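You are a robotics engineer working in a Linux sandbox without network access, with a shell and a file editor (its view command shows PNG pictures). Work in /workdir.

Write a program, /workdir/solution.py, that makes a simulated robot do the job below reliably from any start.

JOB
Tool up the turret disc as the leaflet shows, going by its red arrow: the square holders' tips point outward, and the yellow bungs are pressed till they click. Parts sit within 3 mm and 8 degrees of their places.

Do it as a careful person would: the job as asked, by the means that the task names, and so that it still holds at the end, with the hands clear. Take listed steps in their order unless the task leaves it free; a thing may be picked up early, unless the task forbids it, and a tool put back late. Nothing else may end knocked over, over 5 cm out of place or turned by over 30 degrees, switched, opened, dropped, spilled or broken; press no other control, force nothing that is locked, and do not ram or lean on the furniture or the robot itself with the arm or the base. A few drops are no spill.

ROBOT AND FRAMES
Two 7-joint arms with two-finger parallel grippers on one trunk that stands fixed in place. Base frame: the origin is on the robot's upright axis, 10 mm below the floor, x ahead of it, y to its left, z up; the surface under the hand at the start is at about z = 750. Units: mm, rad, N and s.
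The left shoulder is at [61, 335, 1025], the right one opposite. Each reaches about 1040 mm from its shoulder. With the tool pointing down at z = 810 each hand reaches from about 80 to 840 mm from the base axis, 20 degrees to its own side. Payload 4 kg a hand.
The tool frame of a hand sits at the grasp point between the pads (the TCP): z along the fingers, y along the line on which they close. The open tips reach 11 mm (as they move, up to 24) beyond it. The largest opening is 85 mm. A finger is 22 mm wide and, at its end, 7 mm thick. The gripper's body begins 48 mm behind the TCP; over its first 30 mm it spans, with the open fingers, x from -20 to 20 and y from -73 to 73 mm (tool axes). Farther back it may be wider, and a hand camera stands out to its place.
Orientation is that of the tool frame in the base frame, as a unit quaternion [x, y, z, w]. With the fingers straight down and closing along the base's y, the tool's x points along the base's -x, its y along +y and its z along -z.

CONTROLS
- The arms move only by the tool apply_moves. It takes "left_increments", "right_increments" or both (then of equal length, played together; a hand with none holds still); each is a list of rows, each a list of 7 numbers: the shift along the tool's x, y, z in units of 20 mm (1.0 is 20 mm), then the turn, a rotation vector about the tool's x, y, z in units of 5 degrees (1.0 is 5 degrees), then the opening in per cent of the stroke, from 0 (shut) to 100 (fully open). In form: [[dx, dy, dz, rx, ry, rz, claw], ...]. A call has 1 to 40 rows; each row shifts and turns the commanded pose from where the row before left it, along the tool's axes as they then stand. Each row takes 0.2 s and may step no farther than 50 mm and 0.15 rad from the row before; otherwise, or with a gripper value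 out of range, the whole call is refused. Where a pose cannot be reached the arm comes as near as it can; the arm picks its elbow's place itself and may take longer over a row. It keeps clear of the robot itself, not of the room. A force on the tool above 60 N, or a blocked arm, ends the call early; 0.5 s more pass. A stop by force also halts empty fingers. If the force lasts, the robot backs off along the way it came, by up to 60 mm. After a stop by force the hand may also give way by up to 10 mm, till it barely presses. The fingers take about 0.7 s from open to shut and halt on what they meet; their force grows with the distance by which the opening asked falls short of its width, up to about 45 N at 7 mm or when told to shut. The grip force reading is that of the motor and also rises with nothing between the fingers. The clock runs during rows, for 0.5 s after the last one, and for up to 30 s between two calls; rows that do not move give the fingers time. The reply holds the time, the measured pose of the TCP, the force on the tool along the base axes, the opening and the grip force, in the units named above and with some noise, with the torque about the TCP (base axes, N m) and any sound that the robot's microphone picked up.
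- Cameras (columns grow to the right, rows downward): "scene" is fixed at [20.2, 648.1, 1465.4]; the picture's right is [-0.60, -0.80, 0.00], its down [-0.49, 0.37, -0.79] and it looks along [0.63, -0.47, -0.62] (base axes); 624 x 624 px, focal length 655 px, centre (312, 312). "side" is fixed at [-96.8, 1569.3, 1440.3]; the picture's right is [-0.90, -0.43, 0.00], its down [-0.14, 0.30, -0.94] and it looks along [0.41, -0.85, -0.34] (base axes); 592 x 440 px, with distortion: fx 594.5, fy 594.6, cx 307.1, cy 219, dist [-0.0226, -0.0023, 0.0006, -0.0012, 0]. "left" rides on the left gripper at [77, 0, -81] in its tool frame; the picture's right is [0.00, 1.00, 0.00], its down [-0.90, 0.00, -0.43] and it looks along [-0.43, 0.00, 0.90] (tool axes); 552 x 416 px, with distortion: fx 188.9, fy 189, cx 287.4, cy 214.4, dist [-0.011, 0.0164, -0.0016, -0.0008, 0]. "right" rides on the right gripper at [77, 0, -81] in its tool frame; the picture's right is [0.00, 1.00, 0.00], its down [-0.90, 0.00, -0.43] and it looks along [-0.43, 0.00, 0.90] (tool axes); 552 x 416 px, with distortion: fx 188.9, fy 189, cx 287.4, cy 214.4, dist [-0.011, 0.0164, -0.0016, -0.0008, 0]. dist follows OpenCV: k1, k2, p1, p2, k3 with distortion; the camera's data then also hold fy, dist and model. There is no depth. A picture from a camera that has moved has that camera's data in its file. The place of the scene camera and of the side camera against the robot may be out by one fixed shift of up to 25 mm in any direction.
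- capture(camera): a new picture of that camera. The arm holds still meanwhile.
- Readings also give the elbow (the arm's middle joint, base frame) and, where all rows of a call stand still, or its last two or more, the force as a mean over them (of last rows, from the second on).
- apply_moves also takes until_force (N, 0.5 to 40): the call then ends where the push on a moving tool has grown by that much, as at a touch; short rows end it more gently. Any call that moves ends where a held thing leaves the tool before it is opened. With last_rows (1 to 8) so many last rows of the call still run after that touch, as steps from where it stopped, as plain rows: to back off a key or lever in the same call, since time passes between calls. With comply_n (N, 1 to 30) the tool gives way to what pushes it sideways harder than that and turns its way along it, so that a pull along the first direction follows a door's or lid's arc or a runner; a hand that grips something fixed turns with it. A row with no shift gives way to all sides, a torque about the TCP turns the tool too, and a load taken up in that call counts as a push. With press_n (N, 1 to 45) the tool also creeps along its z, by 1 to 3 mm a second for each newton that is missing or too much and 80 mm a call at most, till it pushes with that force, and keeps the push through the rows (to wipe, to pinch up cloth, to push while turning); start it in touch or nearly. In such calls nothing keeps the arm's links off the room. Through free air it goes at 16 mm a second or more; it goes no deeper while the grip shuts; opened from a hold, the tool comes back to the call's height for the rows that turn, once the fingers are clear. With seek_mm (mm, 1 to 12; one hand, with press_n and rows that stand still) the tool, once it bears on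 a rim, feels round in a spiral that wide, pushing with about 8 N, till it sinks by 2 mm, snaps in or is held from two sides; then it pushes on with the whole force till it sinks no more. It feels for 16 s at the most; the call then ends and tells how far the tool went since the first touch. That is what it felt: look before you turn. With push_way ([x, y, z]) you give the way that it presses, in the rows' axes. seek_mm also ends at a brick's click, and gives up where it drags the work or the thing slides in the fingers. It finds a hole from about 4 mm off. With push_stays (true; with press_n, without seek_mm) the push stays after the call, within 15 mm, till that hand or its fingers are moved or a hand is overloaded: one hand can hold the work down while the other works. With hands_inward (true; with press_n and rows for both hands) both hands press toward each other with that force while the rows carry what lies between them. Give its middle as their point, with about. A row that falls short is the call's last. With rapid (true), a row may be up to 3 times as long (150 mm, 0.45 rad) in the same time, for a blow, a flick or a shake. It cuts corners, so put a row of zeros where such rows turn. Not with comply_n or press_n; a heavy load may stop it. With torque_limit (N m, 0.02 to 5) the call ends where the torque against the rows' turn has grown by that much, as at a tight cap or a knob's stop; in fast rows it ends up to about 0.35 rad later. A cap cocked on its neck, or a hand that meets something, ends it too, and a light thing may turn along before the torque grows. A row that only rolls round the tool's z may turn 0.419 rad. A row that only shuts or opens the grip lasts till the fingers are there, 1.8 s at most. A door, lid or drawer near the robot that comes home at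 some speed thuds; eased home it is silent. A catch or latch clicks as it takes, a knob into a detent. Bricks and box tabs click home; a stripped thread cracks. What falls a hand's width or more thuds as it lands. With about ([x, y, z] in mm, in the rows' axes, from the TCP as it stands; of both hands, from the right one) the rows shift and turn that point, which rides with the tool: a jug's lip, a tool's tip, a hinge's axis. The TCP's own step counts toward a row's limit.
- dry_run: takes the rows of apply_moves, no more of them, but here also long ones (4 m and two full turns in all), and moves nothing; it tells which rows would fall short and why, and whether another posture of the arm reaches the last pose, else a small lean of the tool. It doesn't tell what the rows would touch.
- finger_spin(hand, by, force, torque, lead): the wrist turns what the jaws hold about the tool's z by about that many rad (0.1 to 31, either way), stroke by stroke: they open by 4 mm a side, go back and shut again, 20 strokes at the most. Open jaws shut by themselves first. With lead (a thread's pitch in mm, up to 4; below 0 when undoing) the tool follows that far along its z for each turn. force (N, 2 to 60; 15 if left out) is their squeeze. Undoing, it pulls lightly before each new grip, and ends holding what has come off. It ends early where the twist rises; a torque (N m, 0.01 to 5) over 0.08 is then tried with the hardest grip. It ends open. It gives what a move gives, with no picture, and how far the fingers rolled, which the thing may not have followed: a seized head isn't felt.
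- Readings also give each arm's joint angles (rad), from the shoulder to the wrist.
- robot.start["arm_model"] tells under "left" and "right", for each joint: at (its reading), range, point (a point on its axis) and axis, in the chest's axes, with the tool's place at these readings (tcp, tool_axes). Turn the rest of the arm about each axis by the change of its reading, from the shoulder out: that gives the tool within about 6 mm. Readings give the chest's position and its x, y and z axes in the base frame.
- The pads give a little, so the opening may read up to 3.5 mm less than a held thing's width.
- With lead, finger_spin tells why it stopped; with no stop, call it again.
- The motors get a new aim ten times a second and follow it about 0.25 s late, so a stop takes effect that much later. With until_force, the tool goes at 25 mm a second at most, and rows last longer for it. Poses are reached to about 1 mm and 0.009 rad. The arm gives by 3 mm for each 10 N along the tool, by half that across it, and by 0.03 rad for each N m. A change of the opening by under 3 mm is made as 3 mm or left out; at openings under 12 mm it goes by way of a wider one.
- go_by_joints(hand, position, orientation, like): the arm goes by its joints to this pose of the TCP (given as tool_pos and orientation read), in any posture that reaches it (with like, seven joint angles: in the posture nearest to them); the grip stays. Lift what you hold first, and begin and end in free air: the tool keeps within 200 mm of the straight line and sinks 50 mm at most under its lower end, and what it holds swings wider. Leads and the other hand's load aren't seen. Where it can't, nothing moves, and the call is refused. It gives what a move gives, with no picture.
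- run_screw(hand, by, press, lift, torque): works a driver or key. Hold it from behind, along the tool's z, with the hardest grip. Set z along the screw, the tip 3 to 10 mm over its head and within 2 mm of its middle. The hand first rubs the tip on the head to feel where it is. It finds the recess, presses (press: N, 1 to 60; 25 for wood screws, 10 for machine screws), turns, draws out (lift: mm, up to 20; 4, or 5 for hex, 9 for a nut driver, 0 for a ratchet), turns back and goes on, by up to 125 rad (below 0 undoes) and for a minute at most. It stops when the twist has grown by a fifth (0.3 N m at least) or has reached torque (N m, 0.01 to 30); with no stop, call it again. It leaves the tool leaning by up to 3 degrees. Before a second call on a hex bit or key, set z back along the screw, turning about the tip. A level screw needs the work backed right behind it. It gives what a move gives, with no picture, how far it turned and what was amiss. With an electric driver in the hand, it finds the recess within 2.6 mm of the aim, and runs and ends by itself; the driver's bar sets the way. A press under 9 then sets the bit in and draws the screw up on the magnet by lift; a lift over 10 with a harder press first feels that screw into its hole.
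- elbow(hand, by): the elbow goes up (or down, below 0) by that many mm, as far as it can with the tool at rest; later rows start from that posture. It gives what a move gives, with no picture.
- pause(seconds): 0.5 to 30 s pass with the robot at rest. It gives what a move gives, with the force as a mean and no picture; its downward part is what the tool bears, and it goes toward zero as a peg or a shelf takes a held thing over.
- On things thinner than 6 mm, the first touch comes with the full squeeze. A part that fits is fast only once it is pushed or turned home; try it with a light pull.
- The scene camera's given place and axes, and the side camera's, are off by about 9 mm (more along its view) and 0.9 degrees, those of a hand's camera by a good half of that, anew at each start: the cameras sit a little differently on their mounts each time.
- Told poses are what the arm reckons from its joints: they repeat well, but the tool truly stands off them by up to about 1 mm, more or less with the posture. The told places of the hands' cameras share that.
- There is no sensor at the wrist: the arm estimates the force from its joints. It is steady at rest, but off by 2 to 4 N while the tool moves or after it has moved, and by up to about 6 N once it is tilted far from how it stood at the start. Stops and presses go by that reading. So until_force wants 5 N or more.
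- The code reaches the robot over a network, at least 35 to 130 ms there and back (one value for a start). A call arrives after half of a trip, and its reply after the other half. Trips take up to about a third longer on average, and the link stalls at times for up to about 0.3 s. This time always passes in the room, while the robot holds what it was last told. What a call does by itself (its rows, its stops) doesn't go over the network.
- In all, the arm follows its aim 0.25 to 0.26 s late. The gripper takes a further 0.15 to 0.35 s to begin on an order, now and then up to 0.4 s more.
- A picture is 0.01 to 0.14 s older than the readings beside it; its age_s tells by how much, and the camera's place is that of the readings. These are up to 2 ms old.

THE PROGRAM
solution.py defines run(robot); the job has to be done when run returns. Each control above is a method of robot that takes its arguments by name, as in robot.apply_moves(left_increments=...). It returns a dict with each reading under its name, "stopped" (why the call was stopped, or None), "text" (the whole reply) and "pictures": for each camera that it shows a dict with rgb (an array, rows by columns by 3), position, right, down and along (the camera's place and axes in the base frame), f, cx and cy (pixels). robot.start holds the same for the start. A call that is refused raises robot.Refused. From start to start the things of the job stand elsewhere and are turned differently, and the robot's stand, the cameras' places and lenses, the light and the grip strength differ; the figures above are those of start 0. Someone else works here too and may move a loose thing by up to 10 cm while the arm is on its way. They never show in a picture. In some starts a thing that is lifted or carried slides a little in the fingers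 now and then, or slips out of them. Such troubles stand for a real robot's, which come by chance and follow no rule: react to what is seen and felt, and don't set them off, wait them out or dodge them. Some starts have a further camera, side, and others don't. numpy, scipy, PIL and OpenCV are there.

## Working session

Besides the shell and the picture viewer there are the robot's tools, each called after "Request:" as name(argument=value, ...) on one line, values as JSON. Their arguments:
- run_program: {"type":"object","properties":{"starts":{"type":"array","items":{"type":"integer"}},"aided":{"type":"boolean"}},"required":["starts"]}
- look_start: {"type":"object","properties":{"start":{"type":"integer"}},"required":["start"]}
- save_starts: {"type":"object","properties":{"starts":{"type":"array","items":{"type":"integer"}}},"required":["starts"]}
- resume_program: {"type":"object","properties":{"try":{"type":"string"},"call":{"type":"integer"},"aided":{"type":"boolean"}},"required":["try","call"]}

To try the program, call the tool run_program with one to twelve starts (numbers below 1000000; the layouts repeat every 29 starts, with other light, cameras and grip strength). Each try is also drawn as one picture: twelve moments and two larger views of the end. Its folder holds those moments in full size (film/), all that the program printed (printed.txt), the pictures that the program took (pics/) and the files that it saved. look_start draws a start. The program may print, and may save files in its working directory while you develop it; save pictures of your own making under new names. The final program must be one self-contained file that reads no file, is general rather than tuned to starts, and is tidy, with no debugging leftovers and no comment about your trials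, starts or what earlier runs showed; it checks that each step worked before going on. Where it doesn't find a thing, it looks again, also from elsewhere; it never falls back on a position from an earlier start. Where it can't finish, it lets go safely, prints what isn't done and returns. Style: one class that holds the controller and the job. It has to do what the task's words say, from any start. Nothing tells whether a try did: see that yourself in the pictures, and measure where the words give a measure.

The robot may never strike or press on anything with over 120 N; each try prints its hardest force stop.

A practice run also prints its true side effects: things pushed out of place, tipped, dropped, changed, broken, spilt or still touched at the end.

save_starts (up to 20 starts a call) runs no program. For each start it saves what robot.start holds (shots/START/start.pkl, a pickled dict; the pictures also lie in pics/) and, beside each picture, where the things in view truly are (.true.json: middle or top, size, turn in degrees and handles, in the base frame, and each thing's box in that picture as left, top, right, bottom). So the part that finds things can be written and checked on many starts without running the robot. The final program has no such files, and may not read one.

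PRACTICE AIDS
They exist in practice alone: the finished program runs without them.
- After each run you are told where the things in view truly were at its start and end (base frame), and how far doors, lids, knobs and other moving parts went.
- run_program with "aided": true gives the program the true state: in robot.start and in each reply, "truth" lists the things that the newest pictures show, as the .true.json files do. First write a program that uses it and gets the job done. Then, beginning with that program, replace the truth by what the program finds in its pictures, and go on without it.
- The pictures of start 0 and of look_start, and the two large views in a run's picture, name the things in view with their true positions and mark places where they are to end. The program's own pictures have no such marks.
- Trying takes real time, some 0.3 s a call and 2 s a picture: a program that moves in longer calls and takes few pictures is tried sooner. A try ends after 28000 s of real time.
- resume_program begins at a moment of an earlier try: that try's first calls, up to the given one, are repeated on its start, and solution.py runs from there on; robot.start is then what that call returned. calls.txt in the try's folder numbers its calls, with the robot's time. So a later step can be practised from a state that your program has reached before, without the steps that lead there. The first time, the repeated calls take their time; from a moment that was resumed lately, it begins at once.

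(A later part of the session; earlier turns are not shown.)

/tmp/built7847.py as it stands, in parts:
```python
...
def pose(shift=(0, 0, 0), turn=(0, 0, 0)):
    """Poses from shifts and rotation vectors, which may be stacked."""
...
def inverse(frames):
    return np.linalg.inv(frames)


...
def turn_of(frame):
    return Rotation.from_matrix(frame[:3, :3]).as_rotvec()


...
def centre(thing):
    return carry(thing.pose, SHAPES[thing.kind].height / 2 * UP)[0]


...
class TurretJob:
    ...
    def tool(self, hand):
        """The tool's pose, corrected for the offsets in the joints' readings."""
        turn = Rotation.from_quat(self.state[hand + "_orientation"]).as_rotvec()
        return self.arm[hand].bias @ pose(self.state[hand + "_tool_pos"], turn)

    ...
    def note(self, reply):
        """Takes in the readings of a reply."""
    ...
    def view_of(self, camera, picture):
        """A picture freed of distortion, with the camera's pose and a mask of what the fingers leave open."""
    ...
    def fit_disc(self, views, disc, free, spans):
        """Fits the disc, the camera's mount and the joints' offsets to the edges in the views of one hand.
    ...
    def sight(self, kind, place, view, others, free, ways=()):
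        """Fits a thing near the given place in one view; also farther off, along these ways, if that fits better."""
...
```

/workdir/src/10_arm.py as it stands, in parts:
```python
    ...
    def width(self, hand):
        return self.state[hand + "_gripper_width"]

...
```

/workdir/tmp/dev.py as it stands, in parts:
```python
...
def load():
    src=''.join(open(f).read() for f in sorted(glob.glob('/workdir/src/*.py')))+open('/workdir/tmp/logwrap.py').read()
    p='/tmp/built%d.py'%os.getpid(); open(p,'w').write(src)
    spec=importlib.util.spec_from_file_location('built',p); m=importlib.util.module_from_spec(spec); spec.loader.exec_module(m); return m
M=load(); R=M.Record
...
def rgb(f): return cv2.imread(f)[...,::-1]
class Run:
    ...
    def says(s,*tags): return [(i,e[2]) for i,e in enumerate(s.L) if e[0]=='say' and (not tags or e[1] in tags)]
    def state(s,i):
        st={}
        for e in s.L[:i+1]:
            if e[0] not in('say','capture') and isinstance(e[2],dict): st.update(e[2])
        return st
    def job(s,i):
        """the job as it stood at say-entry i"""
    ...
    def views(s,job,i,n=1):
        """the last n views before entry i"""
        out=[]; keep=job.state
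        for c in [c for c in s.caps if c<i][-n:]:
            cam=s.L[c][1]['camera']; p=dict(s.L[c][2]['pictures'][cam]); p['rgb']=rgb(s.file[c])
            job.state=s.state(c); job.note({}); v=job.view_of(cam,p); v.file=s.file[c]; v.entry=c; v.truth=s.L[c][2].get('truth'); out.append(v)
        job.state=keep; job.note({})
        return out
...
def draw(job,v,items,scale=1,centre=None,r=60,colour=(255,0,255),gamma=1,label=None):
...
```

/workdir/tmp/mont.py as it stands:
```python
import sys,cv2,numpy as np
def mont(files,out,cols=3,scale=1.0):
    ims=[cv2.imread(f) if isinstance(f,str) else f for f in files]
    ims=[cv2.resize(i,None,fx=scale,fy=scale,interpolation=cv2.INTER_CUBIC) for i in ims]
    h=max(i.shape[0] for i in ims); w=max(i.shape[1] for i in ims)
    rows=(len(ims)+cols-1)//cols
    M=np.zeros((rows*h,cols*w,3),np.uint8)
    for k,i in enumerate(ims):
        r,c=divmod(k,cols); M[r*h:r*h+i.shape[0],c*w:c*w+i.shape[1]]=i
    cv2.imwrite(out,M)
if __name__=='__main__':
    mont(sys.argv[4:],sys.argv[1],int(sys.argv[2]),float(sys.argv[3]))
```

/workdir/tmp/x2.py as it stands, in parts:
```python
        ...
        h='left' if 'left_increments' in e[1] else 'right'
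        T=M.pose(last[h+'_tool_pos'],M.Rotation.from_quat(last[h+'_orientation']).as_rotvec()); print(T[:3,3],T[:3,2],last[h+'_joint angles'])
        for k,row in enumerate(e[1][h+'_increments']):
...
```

View /workdir/tmp/a.png

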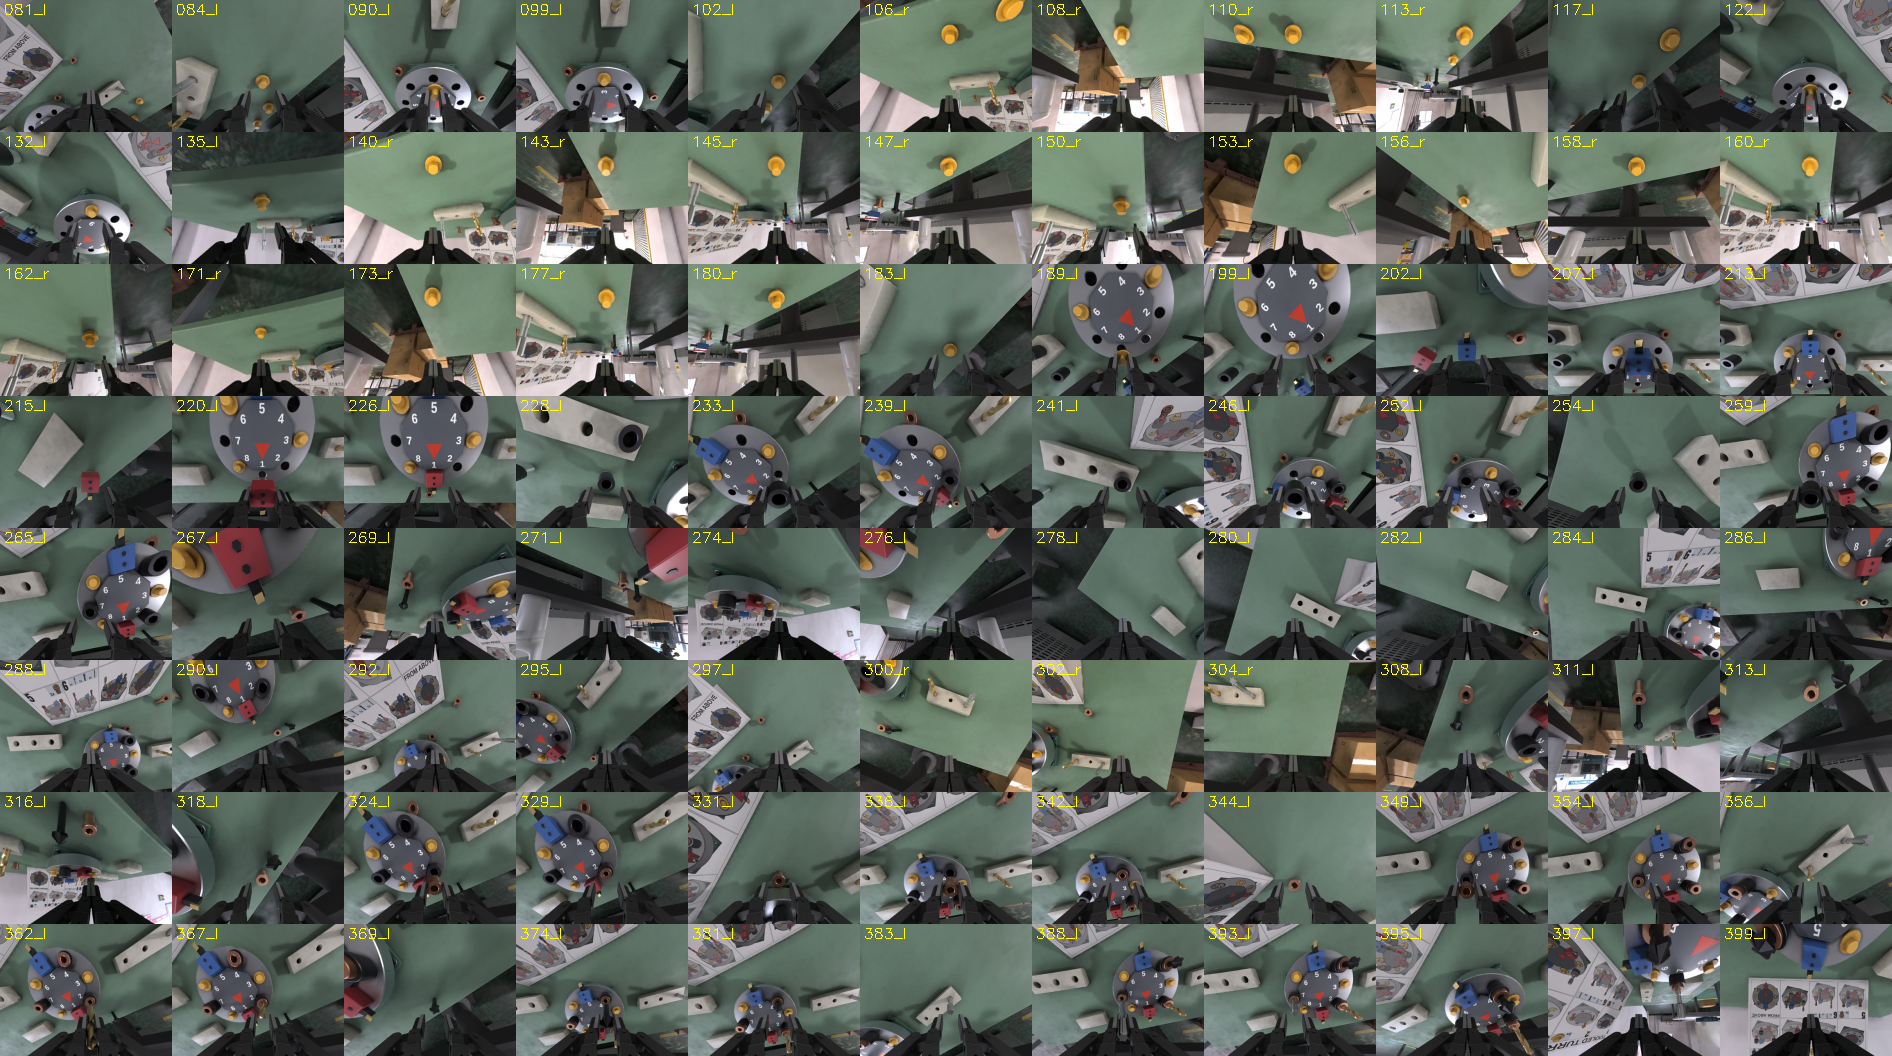

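```bash
cd /workdir && cp solution.py tmp/solution_final_027.py && cp -r src tmp/src_ctx7 && ./build.sh && cat src/20_pictures.py && cat tmp/logwrap.py && cat tmp/x1.py
```

```text
    # -------------------------------------------------------------- pictures

    def view_of(self, camera, picture):
        """A picture freed of distortion, with the camera's pose and a mask of what the fingers leave open."""
        height, width = picture["rgb"].shape[:2]
        lens = np.array([[picture["f"], 0, picture["cx"]], [0, picture.get("fy", picture["f"]), picture["cy"]],
                         [0, 0, 1]], float)
        xs, ys = cv2.initUndistortRectifyMap(lens, np.array(picture.get("dist", np.zeros(5)), float), None, lens,
                                             (width, height), cv2.CV_32FC1)
        told = pose(picture["position"])
        told[:3, :3] = Rotation.from_matrix(np.array([picture[k] for k in ("right", "down", "along")]).T).as_matrix()
        view = Record(camera=camera, lens=lens, told=told, eye=told,
                      rgb=cv2.remap(np.float32(picture["rgb"]), xs, ys, cv2.INTER_CUBIC).clip(0, 255),
                      open=np.uint8((xs > 1) & (ys > 1) & (xs < width - 2) & (ys < height - 2)))
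        if camera in HANDS:
            view.tool, view.screws = self.tool(camera), self.screws(camera)
            view.eye = self.arm[camera].bias @ told @ self.mount[camera]
            links = finger_links(self.width(camera), tip_reach(self.width(camera)))
            pieces = [pair for link in links for pair in zip(link, link[1:])] + [[(-52, 0, 32, 20), (-78, 0, 42, 30)]]
            for piece in pieces:
                for side in (1, -1):
                    corners = [(x, side * y, z) for z, inner, outer, half in piece
                               for y in (inner - 0.7, outer) for x in (half, -half)]
                    pixels = self.project(view, carry(view.tool, np.array(corners)))
                    cv2.fillConvexPoly(view.open, cv2.convexHull(np.int32(pixels.round())), 0)
        return view

    def look(self, camera):
        return self.view_of(camera, self.robot.capture(camera=camera)["pictures"][camera])

    @staticmethod
    def project(view, points, eye=None):
        eye = view.eye if eye is None else eye
        seen = (points - eye[:3, 3]) @ (view.lens @ eye[:3, :3].T).T
        return np.where(seen[..., 2:] > 5, seen[..., :2] / np.maximum(seen[..., 2:], 5), -1e4)

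    @staticmethod
    def sample(image, pixels):
        """The image's values at these pixels, blended; zero outside it."""
        flat = np.float32(pixels).reshape(-1, 2)
        padded = np.zeros((len(flat) // 1024 + 1, 1024, 2), np.float32)
        padded.reshape(-1, 2)[:len(flat)] = flat
        values = cv2.remap(image, padded, None, cv2.INTER_LINEAR)
        return values.reshape((-1,) + image.shape[2:])[:len(flat)].reshape(pixels.shape[:-1] + image.shape[2:])

    @staticmethod
    def on_plane(view, pixels, height):
        rays = np.append(pixels, np.ones(np.shape(pixels)[:-1] + (1,)), axis=-1) @ inverse(view.lens).T
        rays = rays @ view.eye[:3, :3].T
        return view.eye[:3, 3] + rays * (height - view.eye[2, 3]) / np.minimum(rays[..., 2:], -1e-3)

    def trace(self, view, points, normals, span, rate):
        """Seeks edges across a model's outline. rate turns the colours along each normal into edge strength.

        Returns which points found an edge, and the edges' pixels and normals."""
        pixels = self.project(view, points)
        along = unit(self.project(view, points + 0.1 * np.cross(normals[0], normals[1])) - pixels)
        across = along[:, ::-1] * [1, -1]
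        across *= np.sign(dot(across, self.project(view, points + 0.1 * normals[0]) - pixels))[:, None]
        steps = np.arange(-span - 2, span + 2.01, 0.5)
        lines = pixels[:, None] + steps[:, None] * across[:, None]
        strength = rate(lines)[:, 3:-3]
        clear = self.sample(view.open, lines)[:, 3:-3] > 0
        clear = ndimage.minimum_filter1d(clear, 5, axis=1)
        steps = steps[3:-3]
        best = np.argmax((strength * clear * np.exp(-0.5 * (steps / (span + 0.5)) ** 2))[:, 1:-1], axis=1) + 1
        before, peak, after = (strength[np.arange(len(best)), best + k] for k in (-1, 0, 1))
        found = (peak > 1) & (peak >= before) & (peak >= after) & clear[np.arange(len(best)), best]
        found &= clear[:, len(steps) // 2]
        offset = steps[best] + 0.25 * (after - before) / np.maximum(2 * peak - before - after, 1e-6)
        return found, (pixels + offset[:, None] * across)[found], across[found]


class Logged:
    def __init__(self, robot):
        self.inner, self.Refused, self.start, self.log = robot, robot.Refused, robot.start, []
        self.log.append(("start", {}, self.pack(robot.start)))
    def pack(self, reply):
        out = dict(reply)
        out["pictures"] = {c: {k: v for k, v in p.items() if k != "rgb"} for c, p in reply.get("pictures", {}).items()}
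        return out
    def __getattr__(self, name):
        def call(**kw):
            try:
                reply = getattr(self.inner, name)(**kw)
            except self.Refused as e:
                self.log.append((name, kw, ("refused", str(e)))); raise
            self.log.append((name, kw, self.pack(reply)))
            return reply
        return call
    def save(self):
        import pickle
        pickle.dump(self.log, open("log.pkl", "wb"))


def _say(self, tag, **kw):
    import copy, time
    log = getattr(self.robot, "log", None)
    def short(v):
        if isinstance(v, (float, np.floating)): return "%.2f" % v if abs(v) > 0.1 else "%.3f" % v
        if isinstance(v, np.ndarray): return " ".join("%.1f" % x for x in v) if v.ndim == 1 and len(v) < 8 else None
        if isinstance(v, list): return str(len(v))
        if isinstance(v, Record): return None
        return str(v).replace("\n", " | ")
    line = "%s t=%.0f c%d " % (tag, self.state["t"], sum(e[0] != "say" for e in log or [0][:0]) - 1) + " ".join("%s=%s" % (k, short(v)) for k, v in kw.items() if short(v) is not None)
    if log is None:
        print(line); return
    log.append(("say", tag, copy.deepcopy(dict(kw, line=line, world={k: getattr(self, k) for k in ("arm", "mount", "disc", "hands", "seated", "fixed", "loose", "doubts", "stale", "held", "parked", "aim", "opening", "green")}, grid=(self.chart, self.top, None) if tag == "survey" else None))))
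    with open("notes.txt", "a") as f: f.write(line + "\n")
    if tag[0] == "!": print(line[:150])


TurretJob.say = _say
from dev import *
r=Run(sys.argv[1]); n=-1
for e in r.L:
    if e[0]=='say': continue
    n+=1
    if int(sys.argv[2])<=n<=int(sys.argv[3]):
        print(n,e[0],{k:(np.array(v).round(2) if 'incr' in k else v) for k,v in e[1].items()}); print(e[2]['text'][:int(sys.argv[4])] if isinstance(e[2],dict) else e[2])
```

Request:
run_program(starts=[312,314,317,318], aided=true)

```text
start 312: the program ran to its end; ended at 578 s after 260 calls; force stops 0; side effects: none; picture: runs/029_start312/film.png
truly, at the start (base frame, mm): roughing holder middle [342.0, 462.0, 760.0], turned 148.0 degrees; finishing holder middle [396.0, 366.0, 760.0], turned 8.0 degrees; round holder middle [481.0, 709.0, 761.0], turned 180.0 degrees; reducing sleeve middle [419.0, 254.0, 748.0], turned 28.0 degrees; coated drill middle [610.0, 76.0, 785.0], turned -76.0 degrees; round holder middle [537.0, 521.0, 761.0], turned 86.0 degrees; reducing sleeve middle [813.0, 94.0, 748.0], turned 43.0 degrees; countersink middle [425.0, 139.0, 768.0], turned 62.0 degrees; round holder middle [623.0, 519.0, 769.0], turned -83.0 degrees; reducing sleeve middle [695.0, 218.0, 748.0], turned 59.0 degrees; reamer middle [636.0, -31.0, 791.0], turned -76.0 degrees; station bung middle [432.0, 20.0, 744.0], turned -18.0 degrees; station bung middle [466.0, -62.0, 744.0], turned 110.0 degrees; station bung middle [537.0, -108.0, 744.0], turned -25.0 degrees; short nylon block middle [436.0, 499.0, 750.0], turned -77.0 degrees; drill block middle [623.0, 23.0, 746.0], turned -76.0 degrees
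truly, at the end (base frame, mm): roughing holder middle [495.0, 257.0, 796.0], turned -167.0 degrees; finishing holder middle [674.0, 297.0, 796.0], turned 13.0 degrees; round holder middle [566.0, 355.0, 797.0], turned 130.0 degrees; reducing sleeve middle [542.0, 209.0, 820.0], turned 24.0 degrees; coated drill middle [542.0, 209.0, 850.0], turned -62.0 degrees; round holder middle [652.0, 235.0, 797.0], turned -1.0 degrees; reducing sleeve middle [567.0, 355.0, 820.0], turned 63.0 degrees; countersink middle [653.0, 235.0, 838.0], turned 90.0 degrees; round holder middle [542.0, 209.0, 797.0], turned -132.0 degrees; reducing sleeve middle [653.0, 235.0, 820.0], turned 91.0 degrees; reamer middle [566.0, 355.0, 856.0], turned -47.0 degrees; station bung middle [603.0, 198.0, 801.0], turned -61.0 degrees; station bung middle [627.0, 345.0, 800.0], turned 160.0 degrees; station bung middle [517.0, 319.0, 800.0], turned -7.0 degrees; short nylon block middle [436.0, 499.0, 750.0], turned -77.0 degrees; long nylon block middle [615.0, 588.0, 750.0], turned -83.0 degrees
!end t=578 c260

start 314: the program ran to its end; ended at 677 s after 275 calls; force stops 0; side effects: none; picture: runs/029_start314/film.png
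truly, at the start (base frame, mm): roughing holder middle [464.0, 349.0, 770.0], turned 119.0 degrees; finishing holder middle [531.0, 181.0, 770.0], turned 168.0 degrees; round holder middle [608.0, 456.0, 771.0], turned -170.0 degrees; reducing sleeve middle [536.0, -36.0, 758.0], turned 133.0 degrees; coated drill middle [826.0, -115.0, 796.0], turned -114.0 degrees; round holder middle [634.0, 324.0, 771.0], turned 4.0 degrees; reducing sleeve middle [538.0, 101.0, 758.0], turned -117.0 degrees; countersink middle [829.0, 26.0, 778.0], turned -48.0 degrees; round holder middle [659.0, 211.0, 771.0], turned 113.0 degrees; reducing sleeve middle [671.0, -233.0, 758.0], turned -49.0 degrees; reamer middle [780.0, -215.0, 801.0], turned -114.0 degrees; station bung middle [610.0, -85.0, 755.0], turned -3.0 degrees; station bung middle [604.0, -213.0, 755.0], turned -125.0 degrees; station bung middle [524.0, -177.0, 755.0], turned -55.0 degrees; short nylon block middle [547.0, 325.0, 760.0], turned -84.0 degrees; long nylon block middle [703.0, 365.0, 771.0], turned -84.0 degrees
truly, at the end (base frame, mm): roughing holder middle [574.0, 76.0, 806.0], turned -174.0 degrees; finishing holder middle [756.0, 94.0, 806.0], turned 5.0 degrees; round holder middle [614.0, 24.0, 807.0], turned 142.0 degrees; reducing sleeve middle [614.0, 24.0, 830.0], turned 149.0 degrees; coated drill middle [614.0, 24.0, 861.0], turned -92.0 degrees; round holder middle [727.0, 34.0, 807.0], turned -57.0 degrees; reducing sleeve middle [658.0, 165.0, 830.0], turned -95.0 degrees; countersink middle [727.0, 35.0, 848.0], turned -47.0 degrees; round holder middle [657.0, 165.0, 807.0], turned -167.0 degrees; reducing sleeve middle [727.0, 34.0, 830.0], turned -16.0 degrees; reamer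 middle [658.0, 165.0, 866.0], turned -87.0 degrees; station bung middle [716.0, 147.0, 811.0], turned 24.0 degrees; station bung middle [604.0, 136.0, 811.0], turned -119.0 degrees; station bung middle [673.0, 5.0, 811.0], turned -30.0 degrees; short nylon block middle [547.0, 325.0, 760.0], turned -84.0 degrees
!end t=677 c275

start 317: the program ran to its end; ended at 663 s after 265 calls; force stops 0; side effects: none; picture: runs/029_start317/film.png
truly, at the start (base frame, mm): roughing holder middle [537.0, 302.0, 772.0], turned 152.0 degrees; finishing holder middle [546.0, 60.0, 772.0], turned -121.0 degrees; round holder middle [710.0, 301.0, 773.0], turned 145.0 degrees; reducing sleeve middle [559.0, -84.0, 760.0], turned -64.0 degrees; coated drill middle [743.0, -235.0, 798.0], turned -88.0 degrees; round holder middle [699.0, 206.0, 773.0], turned 94.0 degrees; reducing sleeve middle [623.0, -111.0, 760.0], turned -173.0 degrees; countersink middle [602.0, -161.0, 780.0], turned 94.0 degrees; round holder middle [717.0, 107.0, 773.0], turned -130.0 degrees; reducing sleeve middle [654.0, -178.0, 760.0], turned -145.0 degrees; reamer middle [746.0, -345.0, 803.0], turned -88.0 degrees; station bung middle [626.0, -274.0, 757.0], turned -148.0 degrees; station bung middle [567.0, -335.0, 757.0], turned -168.0 degrees; station bung middle [655.0, -403.0, 757.0], turned -89.0 degrees; short nylon block middle [629.0, 204.0, 762.0], turned -89.0 degrees
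truly, at the end (base frame, mm): roughing holder middle [637.0, -46.0, 808.0], turned -179.0 degrees; finishing holder middle [819.0, -43.0, 808.0], turned 0.0 degrees; round holder middle [727.0, 35.0, 809.0], turned 115.0 degrees; reducing sleeve middle [673.0, -102.0, 832.0], turned -77.0 degrees; coated drill middle [673.0, -102.0, 863.0], turned -77.0 degrees; round holder middle [672.0, -102.0, 809.0], turned 63.0 degrees; reducing sleeve middle [727.0, 35.0, 832.0], turned 120.0 degrees; countersink middle [786.0, -100.0, 850.0], turned 111.0 degrees; round holder middle [786.0, -100.0, 809.0], turned -137.0 degrees; reducing sleeve middle [786.0, -100.0, 832.0], turned -144.0 degrees; reamer middle [727.0, 35.0, 869.0], turned -54.0 degrees; station bung middle [670.0, 11.0, 813.0], turned 156.0 degrees; station bung middle [729.0, -125.0, 813.0], turned -78.0 degrees; station bung middle [783.0, 12.0, 814.0], turned -59.0 degrees
!seek t=572 c232 kind=countersink off=0.8 1.2 -0.1 clicked=False stop=): it sank and be
!end t=663 c265

start 318: the program ran to its end; ended at 830 s after 336 calls; force stops 0; side effects: none; picture: runs/029_start318/film.png
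truly, at the start (base frame, mm): roughing holder middle [526.0, 288.0, 781.0], turned -173.0 degrees; finishing holder middle [461.0, 208.0, 773.0], turned 106.0 degrees; round holder middle [562.0, 384.0, 774.0], turned 152.0 degrees; reducing sleeve middle [584.0, -30.0, 761.0], turned 23.0 degrees; coated drill middle [870.0, -33.0, 799.0], turned -112.0 degrees; round holder middle [644.0, 288.0, 774.0], turned 103.0 degrees; reducing sleeve middle [515.0, -51.0, 761.0], turned 73.0 degrees; countersink middle [650.0, -225.0, 781.0], turned 129.0 degrees; round holder middle [580.0, 145.0, 774.0], turned -49.0 degrees; reducing sleeve middle [672.0, -147.0, 761.0], turned -87.0 degrees; reamer middle [829.0, -135.0, 804.0], turned -112.0 degrees; station bung middle [599.0, -113.0, 758.0], turned 43.0 degrees; station bung middle [758.0, -264.0, 758.0], turned -151.0 degrees; station bung middle [596.0, -328.0, 758.0], turned -55.0 degrees; short nylon block middle [542.0, 254.0, 763.0], turned -83.0 degrees; long nylon block middle [729.0, 298.0, 774.0], turned -82.0 degrees
truly, at the end (base frame, mm): roughing holder middle [611.0, 4.0, 809.0], turned -172.0 degrees; finishing holder middle [792.0, 29.0, 809.0], turned 8.0 degrees; round holder middle [653.0, -47.0, 810.0], turned 103.0 degrees; reducing sleeve middle [690.0, 96.0, 833.0], turned -47.0 degrees; coated drill middle [653.0, -47.0, 864.0], turned -108.0 degrees; round holder middle [690.0, 96.0, 810.0], turned 91.0 degrees; reducing sleeve middle [653.0, -47.0, 833.0], turned 70.0 degrees; countersink middle [765.0, -32.0, 851.0], turned 135.0 degrees; round holder middle [765.0, -32.0, 810.0], turned -45.0 degrees; reducing sleeve middle [765.0, -32.0, 833.0], turned -88.0 degrees; reamer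 middle [690.0, 96.0, 869.0], turned -93.0 degrees; station bung middle [712.0, -63.0, 814.0], turned 103.0 degrees; station bung middle [750.0, 80.0, 814.0], turned -100.0 degrees; station bung middle [638.0, 65.0, 814.0], turned -85.0 degrees; short nylon block middle [541.0, 254.0, 763.0], turned -83.0 degrees
!unsure t=341 c149 kind=round holder score=0.34 match=0.75 shift=0.2 0.0 -0.4 home=False
!lost t=528 c218 kind=sleeve width=0.000 z=40.75
!end t=830 c336
```

```bash
cd /workdir && sed -n '/def fit_disc/,$p' src/30_disc.py | grep -v '#D$'; sed -n '1,/def .*recogni/p' src/40_things.py | grep -v '#D$' | head -190; cat runs/028_start312/pics/102_left.json; echo; grep -E "sight|calib|disc" runs/029_start312/notes.txt | cut -c1-200 | head -12
```

```text
    def fit_disc(self, views, disc, free, spans):
        """Fits the disc, the camera's mount and the joints' offsets to the edges in the views of one hand.

        free holds the likely errors of the disc (x, y, z, turn), of the mount (shift, turn) and of the joints."""
        change = np.zeros(len(free))

        def changed(change):
            step = change * free
            mount = pose(step[4:7], step[7:10])
            return Record(disc=pose(step[:3]) @ disc @ pose(turn=step[3] * UP), mount=mount, offsets=step[10:],
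                          eyes=[pose(*np.split(step[10:] @ view.screws, 2)) @ view.told @ mount for view in views])

        def gaps(fit):
            return np.concatenate([dot(self.project(view, carry(fit.disc, points), eye) - pixels, across)
                                   for view, eye, (points, pixels, across) in zip(views, fit.eyes, edges)])

        for span in spans:
            fit = changed(change)
            edges = [self.disc_edges(Record(**{**vars(view), "eye": eye}), fit.disc, span)
                     for view, eye in zip(views, fit.eyes)]
            change = least_squares(lambda change: np.append(gaps(changed(change)), 0.3 * change), change,
                                   loss="soft_l1", f_scale=0.15 * span, max_nfev=12).x
        fit = changed(change)
        fit.gaps = np.abs(gaps(fit))
        return fit

    def outward(self, hand, point):
        return unit((point - self.arm[hand].shoulder) * [1, 1, 0])

    def vantage(self, hand, target, distance, lean=(0.0, 0.0), twist=0.0):
        """A tool pose whose camera sees the target clear of the fingers. lean is outward and to the left."""
        out = self.outward(hand, target)
        fingers = lean[0] * out + lean[1] * np.cross(UP, out) - UP
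        seen_at = CAMERA + distance * np.array([-0.21, 0, 0.98])
        tool = pose(target + distance * UP / 2)
        for _ in range(8):
            tool = self.hold(hand, tool[:3, 3], fingers, twist)
            tool[:3, 3] += 0.7 * (target - carry(tool, seen_at[None])[0])
        return self.hold(hand, tool[:3, 3], fingers, twist)

    def find_disc(self):
        """Takes the disc from the first pictures, or from where a hand's camera is led along the bench."""
        heights = ROUGH_BENCH + DISC_HEIGHT + np.arange(-31.0, 20.0, 6.0)
        guesses = [self.spot_disc(self.view_of(camera, picture), heights)
                   for camera, picture in self.robot.start["pictures"].items()]
        places = [disc[:3, 3] for score, disc in sorted(guesses, key=lambda guess: -guess[0]) if score > 0.3]
        places += [620 * bearing(side) + heights.mean() * UP for side in (0, -0.45, -0.9, 0.45, 0.9)]
        for place in places:
            hand = min(HANDS, key=lambda hand: np.linalg.norm(place - self.arm[hand].shoulder))
            self.travel(hand, self.vantage(hand, place, 310.0, (0.25, 0)), opening=0)
            view = self.look(hand)
            score, disc = self.spot_disc(view, heights)
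            if score > 0.45:
                self.disc = self.fit_disc([view], disc, [20, 20, 20, 0.1] + [0] * 13, (6, 4, 2)).disc
                return hand
        raise RuntimeError("the turret disc was not found")

    def calibrate(self, hand):
        """Finds how the hand's camera sits on its mount, from views of the disc. Returns the disc's pose or None."""
        views = []
        left = np.cross(UP, self.outward(hand, self.disc[:3, 3]))
        for lean, twist, aside in (((0.0, 0.0), -2.0, 0), ((0.0, 0.4), -1.0, 0), ((0.2, 0.0), 0.0, -130),
                                   ((-0.25, 0.0), 0.0, 0), ((0.2, 0.0), 0.0, 130), ((0.0, -0.4), 1.0, 0),
                                   ((0.0, 0.0), 2.0, 0)):
            goal = self.vantage(hand, self.disc[:3, 3] + aside * left, 200.0, lean, twist)
            if self.reachable(hand, goal):
                self.travel(hand, goal, opening=0)
                views.append(self.look(hand))
        if len(views) < 4:
            return None
        errors = [10, 10, 10, 0.05] + [4] * 3 + [0.01] * 3 + [0.0007] * 7
        fit = self.fit_disc(views, self.disc, errors, (8, 6, 4, 3, 2, 2))
        if len(fit.gaps) < 400 or np.median(fit.gaps) > 0.8:
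            return None
        self.mount[hand], self.disc, self.arm[hand].offsets = fit.mount, fit.disc, fit.offsets
        self.note({})
        return fit.disc

    def get_bearings(self):
        """Finds the disc, calibrates the hands on it and makes them agree on where it is."""
        first, discs = self.find_disc(), {}
        for hand in 2 * (first, HANDS[first == "left"]):
            if discs.get(hand) is None and np.linalg.norm((self.disc[:3, 3] - self.arm[hand].shoulder)[:2]) < 880:
                discs[hand] = self.calibrate(hand)
        self.hands = [hand for hand, disc in discs.items() if disc is not None]
        if not self.hands:
            raise RuntimeError("the turret disc could not be measured")
        apart = inverse(self.disc) @ discs[self.hands[0]] @ inverse(self.disc) @ discs[self.hands[-1]]
        self.disc = self.disc @ pose(apart[:3, 3] / 2, turn_of(apart) / 2)
        for hand in self.hands:
            self.arm[hand].anchor = self.disc @ inverse(discs[hand])
        self.note({})

    # -------------------------------------------------------------- the things on the bench

    def cover(self, view, things):
        """For every other pixel of a view, how high these things stand in its sight."""
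        heights, eye = np.full(np.array(view.open.shape) // 2 + 1, -np.inf, "f"), view.eye[:3, 3]
        for thing in things:
            local = inverse(thing.pose)
            for piece in SHAPES[thing.kind].pieces:
                corners = self.project(view, carry(thing.pose, piece.rings.reshape(-1, 3))) / 2
                low, high = np.clip([corners.min(axis=0), corners.max(axis=0) + 2], 0, heights.shape[::-1])
                if corners.min() < -4000:
                    low, high = (0, 0), heights.shape[::-1]
                cells = lattice(range(int(low[0]), int(high[0])), range(int(low[1]), int(high[1]))).astype(int)
                ends = self.on_plane(view, 2.0 * cells + 0.5, eye[2] - 1)
                drops = entries([piece], carry(local, eye)[0], carry(local, ends))[0]
                np.maximum.at(heights, (cells[:, 1], cells[:, 0]), eye[2] - drops)
        return heights

    def screen(self, views, things):
        """Notes what these things hide in each view, and rates its pixels for the colours that stand out there."""
        for view in views:
            disc, leaflet, others = (self.cover(view, [thing for thing in things if thing.kind in kinds])
                                     for kinds in (["disc"], ["leaflet"], [*BLOCKS, *SEATS]))
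            view.cover = np.maximum.reduce([disc, leaflet, others])
            if not hasattr(view, "tints"):
                self.tint(view)
            beyond = np.zeros(view.cover.shape, bool)
            if self.top is not None:
                pixels = 2.0 * lattice(*map(range, beyond.shape))[:, ::-1]
                beyond = ~self.on_grid(self.top, self.on_plane(view, pixels, self.bench)).reshape(beyond.shape)
            mottled = (beyond | (leaflet > 0)) & (np.maximum(disc, others) < 0)
            zones = cv2.dilate(np.uint8(np.dstack([mottled, view.cover > 0, disc > 0, others > disc])), None)
            zones = zones.repeat(2, 0).repeat(2, 1)[:view.open.shape[0], :view.open.shape[1]] > 0
            mottled, covered, on_disc, on_others = np.moveaxis(zones, 2, 0)
            view.shades = view.tints.copy()
            view.shades[on_disc, COLOURS.index("steel")] = view.tints[on_disc, COLOURS.index("gleam")]
            view.shades[mottled, COLOURS.index("black")] = -1
            view.shades[mottled | on_others, COLOURS.index("steel")] = -1
            view.shades[covered, COLOURS.index("white")] = -1
            view.shades[view.open == 0] = -1

    def on_grid(self, mask, points):
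        cells = (carry(inverse(self.chart), points)[..., :2] / CELL).round()
        cells = np.clip(cells, 0, np.array(mask.shape) - 1).astype(int)
        return mask[cells[..., 0], cells[..., 1]]

    def tint(self, view):
        """Rates each pixel from 0 to 100 for each colour."""
        logs = np.log(cv2.GaussianBlur(view.rgb, (0, 0), 0.7) + 6)
        tones = np.dstack([logs[..., 0] - logs[..., 1], logs[..., 2] - logs[..., 1], logs.mean(axis=2)])
        spots = carry(self.disc, lattice(np.arange(-200, 201, 12), np.arange(-500, 501, 12), [-DISC_HEIGHT]))
        pixels = self.project(view, spots)
        bare = self.sample(tones, pixels)[(self.sample(view.open, pixels) > 0)
                                          & (self.sample(np.maximum(view.cover, 0), pixels / 2) < 1)]
        if len(bare) > 60:
            bare = bare[bare[:, 2] >= np.percentile(bare[:, 2], 30)]
            self.green[view.camera] = np.median(bare[bare[:, 0] <= np.percentile(bare[:, 0], 70)], axis=0)
        grey = np.median(tones[(view.open == 0) & (view.rgb.min(axis=2) > 10)], axis=0)
        red, blue = np.moveaxis(tones[..., :2] - grey[:2], 2, 0)
        green, light = self.green[view.camera][:2] - grey[:2], tones[..., 2] - self.green[view.camera][2]
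        along = (red * green[0] + blue * green[1]) / (green @ green)
        across = np.abs(red * green[1] - blue * green[0]) / np.linalg.norm(green)
        hue, saturation = np.arctan2(-0.05 - blue, red + 0.09), np.hypot(-0.05 - blue, red + 0.09)
        dull = ramp(saturation, 0.28, 0.16)
        white = ramp(along, 0.78, 0.42) * dull * ramp(light, -1.1, -0.7)
        shades = [ramp(along, 0.48, 0.76) * ramp(across, 0.16, 0.08) * ramp(light, -0.9, -0.5), white,
                  ramp(along, 0.85, 0.42) * dull * ramp(light, -1.1, -0.7), dull * ramp(light, -0.6, 0.2),
                  ramp(light - 0.4 * ramp(along, 1, 0), -0.35, -1.1) * np.maximum(dull, ramp(light, -0.9, -1.3)),
                  ramp(light, -0.9, -1.8)]
        shades += [ramp(np.abs(hue - middle), 1.5 * spread, 0.6 * spread) * ramp(saturation, 0.6 * least, 1.4 * least)
                   * ramp(light, -1.6, -1.1) for middle, spread, least in HUES.values()]
        view.tints = np.int8(100 * np.dstack(shades))

    def shades_at(self, view, points, colours=slice(None)):
        """The view's ratings at these points, and whether it shows them."""
        pixels = np.clip(self.project(view, points) + 0.5, 0, np.array(view.open.shape[::-1]) - 1).astype(np.int32)
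        xs, ys = pixels[..., 0], pixels[..., 1]
        shades, free = view.shades[ys, xs, colours], view.cover[ys // 2, xs // 2] < points[..., 2] + 1
        return shades, (shades >= 0) & (free if shades.shape == free.shape else free[..., None])

    def rate(self, kind, poses, views, gap=2.5):
        """How well the views show a thing's outline at each pose, from 0 to 1, and how much of it they see."""
        form = SHAPES[kind]
        cores = carry(poses, form.core[None])[:, 0]
        total, weight, lopsided = np.zeros(len(poses)), np.zeros(len(poses)), np.zeros((len(poses), 3))
        for view in views:
            sights = view.eye[:3, 3] - cores
            ranges = np.linalg.norm(sights, axis=1)
            middles = np.abs(self.project(view, cores) / view.open.shape[::-1] - 0.5).max(axis=1)
            near = np.flatnonzero((ranges < 420 + form.size) & (middles < 0.52 + form.size / 600))
            if len(near):
                rows = probes(form, (sights[near, None] @ poses[near, :3, :3])[:, 0] + form.core)
                colours = rows[..., 6].astype(int)
                (inner, seen), (outer, open_) = (
                    self.shades_at(view, carry(poses[near], rows[..., :3] + step * rows[..., 3:6]), colours)
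                    for step in (-gap, gap))
                counts = (seen & open_) * np.minimum(270 / ranges[near, None], 1.2) ** 2
                steps, seen = (inner - outer) / 100, counts.mean(axis=1)
                mean = (counts * steps).mean(axis=1)
                above = counts * (steps - (mean / np.maximum(seen, 1e-6))[:, None])
                total[near] += mean
                weight[near] += seen
                lopsided[near] += (above[..., None] * rows[..., 3:6]).mean(axis=1)
        return (total - 0.8 * np.linalg.norm(lopsided, axis=1)) / (weight + 0.25), weight

    def climb(self, kind, poses, views, steps, ways=(0, 1, 5)):
        """Moves each pose to where it rates best. ways picks among the three shifts and the three turns."""
        form = SHAPES[kind]
        moves = np.vstack([np.zeros(6), *(np.eye(6)[list(ways)] * stride for stride in (1, -1, 2.5, -2.5))])
        for step in steps:
            level = np.where(np.abs(poses[:, 2:3, 0]) < np.abs(poses[:, 2:3, 1]), poses[:, :3, 0], poses[:, :3, 1])
            frames = pose(carry(poses, form.core[None])[:, 0], np.outer(np.arctan2(level[:, 1], level[:, 0]), UP))
            shifts = pose(step * moves[:, :3], 3 * step / form.size * moves[:, 3:])
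            tries = frames[:, None] @ shifts @ (inverse(frames) @ poses)[:, None]
            scores = self.rate(kind, tries.reshape(-1, 4, 4), views, np.clip(step + 1.5, 2, 3 + form.size / 80))[0]
            poses = tries[np.arange(len(poses)), scores.reshape(len(poses), -1).argmax(axis=1)]
        return poses

    def edges_of(self, kind, place, view, span):
        """The points of a thing's outline that find an edge, the edges' pixels and normals, and how many sought one."""
        seen = outline(SHAPES[kind], carry(inverse(place), view.eye[None, :3, 3])[0])
        points = carry(place, seen.points)
        xs, ys = np.clip(self.project(view, points), 0, np.array(view.open.shape[::-1]) - 1).astype(int).T
        free = (view.cover[ys // 2, xs // 2] < points[:, 2] - 1) & (cv2.erode(view.open, None)[ys, xs] > 0)
        if not free.any():
            return np.zeros((0, 3)), np.zeros((0, 2)), np.zeros((0, 2)), 0
        colours = seen.colours[free, None, None]

        def rate(lines):
            slopes = ndimage.gaussian_filter1d(np.sqrt(self.sample(view.rgb, lines) + 5), 1.2, axis=1, order=1)
            cells = np.clip(lines + 0.5, 0, np.array(view.open.shape[::-1]) - 1).astype(int)
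            own = view.tints[cells[..., 1], cells[..., 0], colours[..., 0]] / 100
            falls = -ndimage.gaussian_filter1d(own, 3.0, axis=1, order=1)
            return 11 * np.linalg.norm(slopes, axis=2) * np.clip(0.3 + 8 * falls, 0, 1)

        outward, tangents = seen.outward[free] @ place[:3, :3].T, seen.tangents[free] @ place[:3, :3].T
        found, pixels, across = self.trace(view, points[free], (outward, np.cross(outward, tangents)), span, rate)
        return seen.points[free][found], pixels, across, free.sum()

    def refine(self, kind, place, views, free, axes=np.eye(3)):
        """Fits a thing to the edges in the views. free holds its likely shifts and turns along the axes.

        Returns the thing with its score and with the share of its outline that lies on an edge."""
        frame = pose(carry(place, SHAPES[kind].core[None])[0])
        frame[:3, :3] = axes
        local, change = inverse(frame) @ place, np.zeros(6)

        def changed(change):
            return frame @ pose(change[:3] * free[:3], change[3:] * free[3:]) @ local

        def gaps(change):
            place = changed(change)
            return np.concatenate([dot(self.project(view, carry(place, points)) - pixels, across)
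                                   for view, (points, pixels, across, _) in zip(views, edges)])

        def misses(change):
            off = gaps(change)
            return np.append(off / (1 + (2 * off / span) ** 2) ** 0.25, 0.3 * np.sqrt(len(off) + 40) * change)

        for span in (4, 3, 2, 2):
            edges = [self.edges_of(kind, changed(change), view, span) for view in views]
            change = least_squares(misses, change, max_nfev=8).x
        (score,), (seen,) = self.rate(kind, changed(change)[None], views)
        return Record(kind=kind, pose=changed(change), score=score, seen=seen,
                      match=np.sum(np.abs(gaps(change)) < 1.2) / (sum(edge[3] for edge in edges) + 5))

    def ground(self, points):
        """The height of the bench, or of the disc or block, under each point."""
        tops = np.full(points.shape[:-1], self.bench)
        for thing in self.fixed:
            if thing.kind != "leaflet":
                local = inverse(thing.pose)
                sky = carry(thing.pose, SHAPES[thing.kind].core[None])[0] + 1e6 * UP
                drops = entries(SHAPES[thing.kind].pieces, carry(local, sky[None])[0], carry(local, points))
                tops = np.maximum(tops, sky[2] - drops.min(axis=0) * (sky[2] - points[..., 2]))
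        return tops

    def layer(self, views, points):
        """The mean ratings of the views at these points for every colour, and which points they show."""
        total, weight = np.zeros((len(points), len(COLOURS))), np.full((len(points), len(COLOURS)), 0.2)
        for view in views:
            ranges = np.linalg.norm(points - view.eye[:3, 3], axis=1)
            near = np.flatnonzero(ranges < 520)
            shades, seen = self.shades_at(view, points[near])
            counts = seen * np.minimum(270 / ranges[near, None], 1.2) ** 2
            total[near] += shades * counts / 100
            weight[near] += counts
        return total / weight, weight[:, 0] > 0.5

{"position": [525.0, -124.0, 872.7], "right": [-0.7332, -0.68, -0.0029], "down": [-0.572, 0.6145, 0.5434], "along": [-0.3678, 0.4001, -0.8394], "f": 188.9, "cx": 287.4, "cy": 214.4, "fy": 189.0, "dist": [-0.011, 0.0164, -0.0016, -0.0008, 0], "model": "radial", "age_s": 0.036}
sight t=148 c64 kind=bung score=0.53 match=0.85 shift=0.3 -0.2
sight t=176 c79 kind=bung score=0.69 match=0.86 shift=0.5 -0.8
sight t=214 c96 kind=bung score=0.82 match=0.74 shift=0.5 -0.7
sight t=245 c111 kind=blue holder score=0.65 match=0.64 shift=-0.3 -0.7
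sight t=271 c123 kind=red holder score=0.78 match=0.76 shift=-0.1 -0.6
sight t=295 c135 kind=round holder score=0.69 match=0.72 shift=0.3 -0.2
sight t=323 c147 kind=round holder score=0.61 match=0.83 shift=0.5 -0.2
sight t=351 c159 kind=round holder score=0.64 match=0.84 shift=0.3 0.1
sight t=378 c171 kind=sleeve score=0.71 match=0.78 shift=0.5 -0.7
sight t=402 c183 kind=sleeve score=0.75 match=0.85 shift=0.4 -0.2
sight t=426 c195 kind=sleeve score=0.63 match=0.68 shift=0.7 -0.8
sight t=449 c207 kind=drill score=0.41 match=0.73 shift=0.1 0.1
```

```bash
cd /workdir && cat tmp/dev.py | cut -c1-260
```

```text
import glob,sys,pickle,types,numpy as np,cv2,time,re,os,json,copy,importlib.util
sys.path.insert(0,'/workdir/tmp')
from mont import mont
np.set_printoptions(precision=2,suppress=True,linewidth=180)
def load():
    src=''.join(open(f).read() for f in sorted(glob.glob('/workdir/src/*.py')))+open('/workdir/tmp/logwrap.py').read()
    p='/tmp/built%d.py'%os.getpid(); open(p,'w').write(src)
    spec=importlib.util.spec_from_file_location('built',p); m=importlib.util.module_from_spec(spec); spec.loader.exec_module(m); return m
M=load(); R=M.Record
NAMES={'roughing holder':'red holder','finishing holder':'blue holder','round holder':'round holder','reducing sleeve':'sleeve','coated drill':'drill','countersink':'countersink','reamer':'reamer','station bung':'bung','drill block':'drill block','short nylon 
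def rgb(f): return cv2.imread(f)[...,::-1]
class Run:
    def __init__(s,name):
        s.d=glob.glob('/workdir/runs/'+name)[0] if not name.startswith('/') else name; s.name=os.path.basename(s.d)
        s.L=pickle.load(open(s.d+'/log.pkl','rb'))
        files=sorted(glob.glob(s.d+'/pics/*.png'),key=lambda f:int(os.path.basename(f).split('_')[0]))
        s.caps=[i for i,e in enumerate(s.L) if e[0]=='capture']
        files=files[len(files)-len(s.caps):]
        s.file=dict(zip(s.caps,files))
    def says(s,*tags): return [(i,e[2]) for i,e in enumerate(s.L) if e[0]=='say' and (not tags or e[1] in tags)]
    def state(s,i):
        st={}
        for e in s.L[:i+1]:
            if e[0] not in('say','capture') and isinstance(e[2],dict): st.update(e[2])
        return st
    def job(s,i):
        """the job as it stood at say-entry i"""
        job=M.TurretJob(types.SimpleNamespace(start=s.L[0][2],Refused=ValueError))
        job.state.update(s.state(i))
        for j,kw in s.says():
            if j<=i and kw['grid'] is not None:
                job.chart,job.top,job.bare=kw['grid']
        if job.chart is not None: job.grid=M.carry(job.chart,M.CELL*M.lattice(*map(range,job.top.shape),[0])).reshape(*job.top.shape,3)
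        vars(job).update(copy.deepcopy(s.L[i][2]['world']))
        if hasattr(job,'discs'): job.hands=list(job.discs)
        for a in job.arm.values(): a.anchor=getattr(a,'anchor',np.eye(4))
        for t in job.fixed+list(job.seated.values()): t.sure=True
        for t in job.loose+job.doubts: t.level=getattr(t,'level',True)
        return job
    def views(s,job,i,n=1):
        """the last n views before entry i"""
        out=[]; keep=job.state
        for c in [c for c in s.caps if c<i][-n:]:
            cam=s.L[c][1]['camera']; p=dict(s.L[c][2]['pictures'][cam]); p['rgb']=rgb(s.file[c])
            job.state=s.state(c); job.note({}); v=job.view_of(cam,p); v.file=s.file[c]; v.entry=c; v.truth=s.L[c][2].get('truth'); out.append(v)
        job.state=keep; job.note({})
        return out
def truths(tr,kind=None):
    if isinstance(tr,dict): tr=tr['things'] if 'things' in tr else [t for v in tr.values() for t in (v['things'] if isinstance(v,dict) else v)]
    return [t for t in tr or [] if kind is None or NAMES.get(t['name'])==kind]
def middle(kind,P):
    c=M.SHAPES[kind].corners; m=(c.min(0)+c.max(0))/2
    if kind in M.SQUARES: m=np.array([11.5,0,29])
    return M.carry(P,m[None])[0]
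def error(tr,kind,P):
    e=[(middle(kind,P)-np.array(t['centre']),t) for t in truths(tr,kind)]
    return min(e,key=lambda x:np.linalg.norm(x[0])) if e else (np.full(3,np.nan),{})
def draw(job,v,items,scale=1,centre=None,r=60,colour=(255,0,255),gamma=1,label=None):
    im=np.uint8(255*(v.rgb[...,::-1]/255)**gamma); o=np.zeros(2)
    if centre is not None:
        c=job.project(v,np.array(centre)).round().astype(int); o=c-r
        im=cv2.warpAffine(im,np.float32([[1,0,-o[0]],[0,1,-o[1]]]),(2*r,2*r))
    im=cv2.resize(im,None,fx=scale,fy=scale,interpolation=cv2.INTER_CUBIC)
    for k,P in items:
        e=M.outline(M.SHAPES[k],M.carry(M.inverse(P),v.eye[None,:3,3])[0])
        for p in (job.project(v,M.carry(P,e.points))-o+0.5)*scale-0.5:
            if np.abs(p).max()<5000: cv2.circle(im,(int(round(p[0])),int(round(p[1]))),1 if scale>1.5 else 0,colour,-1)
    if label: cv2.putText(im,label,(3,12),0,0.42,(255,255,255),1)
    return im
```

```bash
cd /workdir/tmp && cat > w1.py <<'E'
from dev import *
r=Run('029_start312'); i=r.says('sight')[0][0]; job=r.job(i); v0=r.views(job,i)[0]
print('mounts',{h:(job.mount[h][:3,3],np.degrees(M.turn_of(job.mount[h]))) for h in M.HANDS},job.bench,{h:job.arm[h].anchor[:3,3] for h in M.HANDS})
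for a in job.arm.values(): a.offsets=a.offsets*0; a.anchor=np.eye(4)
job.note({}); v0=r.views(job,i)[0]
CT=M.inverse(v0.told)@v0.tool
D='/workdir/runs/028_start312/pics/'
def view(n,w=0):
    p=json.load(open(D+n+'.json')); p['rgb']=rgb(D+n+'.png'); c=n[4:]
    T=M.pose(p['position']); T[:3,:3]=M.Rotation.from_matrix(np.array([p[k] for k in ('right','down','along')]).T).as_matrix(); T=T@CT
    job.state[c+'_tool_pos']=T[:3,3]; job.state[c+'_orientation']=M.Rotation.from_matrix(T[:3,:3]).as_quat(); job.state[c+'_gripper_width']=w
    return job.view_of(c,p)
names=[os.path.basename(f)[:-4] for f in sorted(glob.glob(D+'*.png')) if '000_' not in f]; print(names[:20])
for vs in (names[1:8],names[8:15]):
    h=vs[0][4:]; job.mount[h]=np.eye(4)
    fit=job.fit_disc([view(n) for n in vs if h in n],job.disc,[10,10,10,.05]+[4]*3+[.01]*3+[0]*7,(8,6,4,3,2,2))
    print(h,fit.mount[:3,3],np.degrees(M.turn_of(fit.mount)),fit.disc[:3,3],np.degrees(M.turn_of(fit.disc)),len(fit.gaps),np.median(fit.gaps)); job.mount[h]=fit.mount
ims=[]
for n,xy,w in (('084_left',(432,20),41),('102_left',(466,-62),41),('117_left',(466,-62),41),('135_left',(537,-108),41),('150_left',(537,-108),41),('162_right',(537,-108),41),('140_right',(537,-108),0),('145_right',(537,-108),0)):
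    if n not in names: n=[m for m in names if m[:3]==n[:3]][0]
    v=view(n,w); P=M.pose((*xy,job.bench))
    fit=job.sight('bung',P,v,job.fixed,[.8,.8,0,0,0,0],(0,1))
    print(n,fit.score,fit.match,(fit.pose-P)[:2,3],v.tool[:3,3],v.tool[:3,2])
    a=draw(job,v,[('bung',fit.pose)],3,M.centre(fit),38,label=n); 
    v2=copy.copy(v); v2.rgb=np.repeat(v.tints[...,6:7]*2.5,3,2); ims.append(np.vstack([a,draw(job,v2,[],3,M.centre(fit),38)]))
cv2.imwrite('a.png',np.hstack(ims))
E
python w1.py
```

```text
mounts {'left': (array([-2.42,  4.31, -0.43]), array([-0.07, -0.  ,  0.01])), 'right': (array([-1.15, -3.41,  2.02]), array([0.07, 0.31, 0.15]))} 730.4711709498681 {'left': array([-0.82, -0.65, -0.18]), 'right': array([0.82, 0.65, 0.18])}
['006_left', '009_left', '012_left', '014_left', '017_left', '019_left', '022_left', '025_left', '032_right', '035_right', '037_right', '040_right', '042_right', '045_right', '048_right', '051_right', '053_right', '056_right', '060_left', '062_left']
left [-2.41  3.54  0.16] [-0.18 -0.05  0.12] [584.42 277.87 795.73] [  -0.     -0.   -167.04] 1232 0.3118151447358599
right [-0.53 -4.3   3.07] [-0.02  0.2   0.13] [583.83 277.25 795.37] [  -0.     -0.   -166.99] 1230 0.2062893695800665
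084_left 0.17031242512393088 0.7411764705882353 [0.12 0.24] [ 537.01 -107.23  802.06] [-0.09  0.09 -0.99]
102_left 0.6018639851244938 0.7368421052631579 [0.88 0.36] [466.28 -60.68 801.94] [-0.09  0.09 -0.99]
117_left 0.7269782036644143 0.6833333333333333 [0.77 1.06] [431.82  21.79 801.1 ] [-0.11  0.08 -0.99]
135_left 0.0 0.0 [0. 0.] [455.83 -61.78 804.7 ] [ 0.7   0.09 -0.71]
150_right 0.0 0.0 [ 0. -0.] [464.62 -71.6  804.35] [ 0.07  0.7  -0.71]
162_right 0.0 0.0 [0. 0.] [465.76 -73.16 803.95] [ 0.09  0.7  -0.71]
140_right 0.0 0.0 [0. 0.] [504.16 -61.81 869.93] [ 0.56 -0.   -0.83]
145_right 0.0 0.0 [0. 0.] [464.15 -62.36 874.68] [-0.    0.78 -0.62]
```

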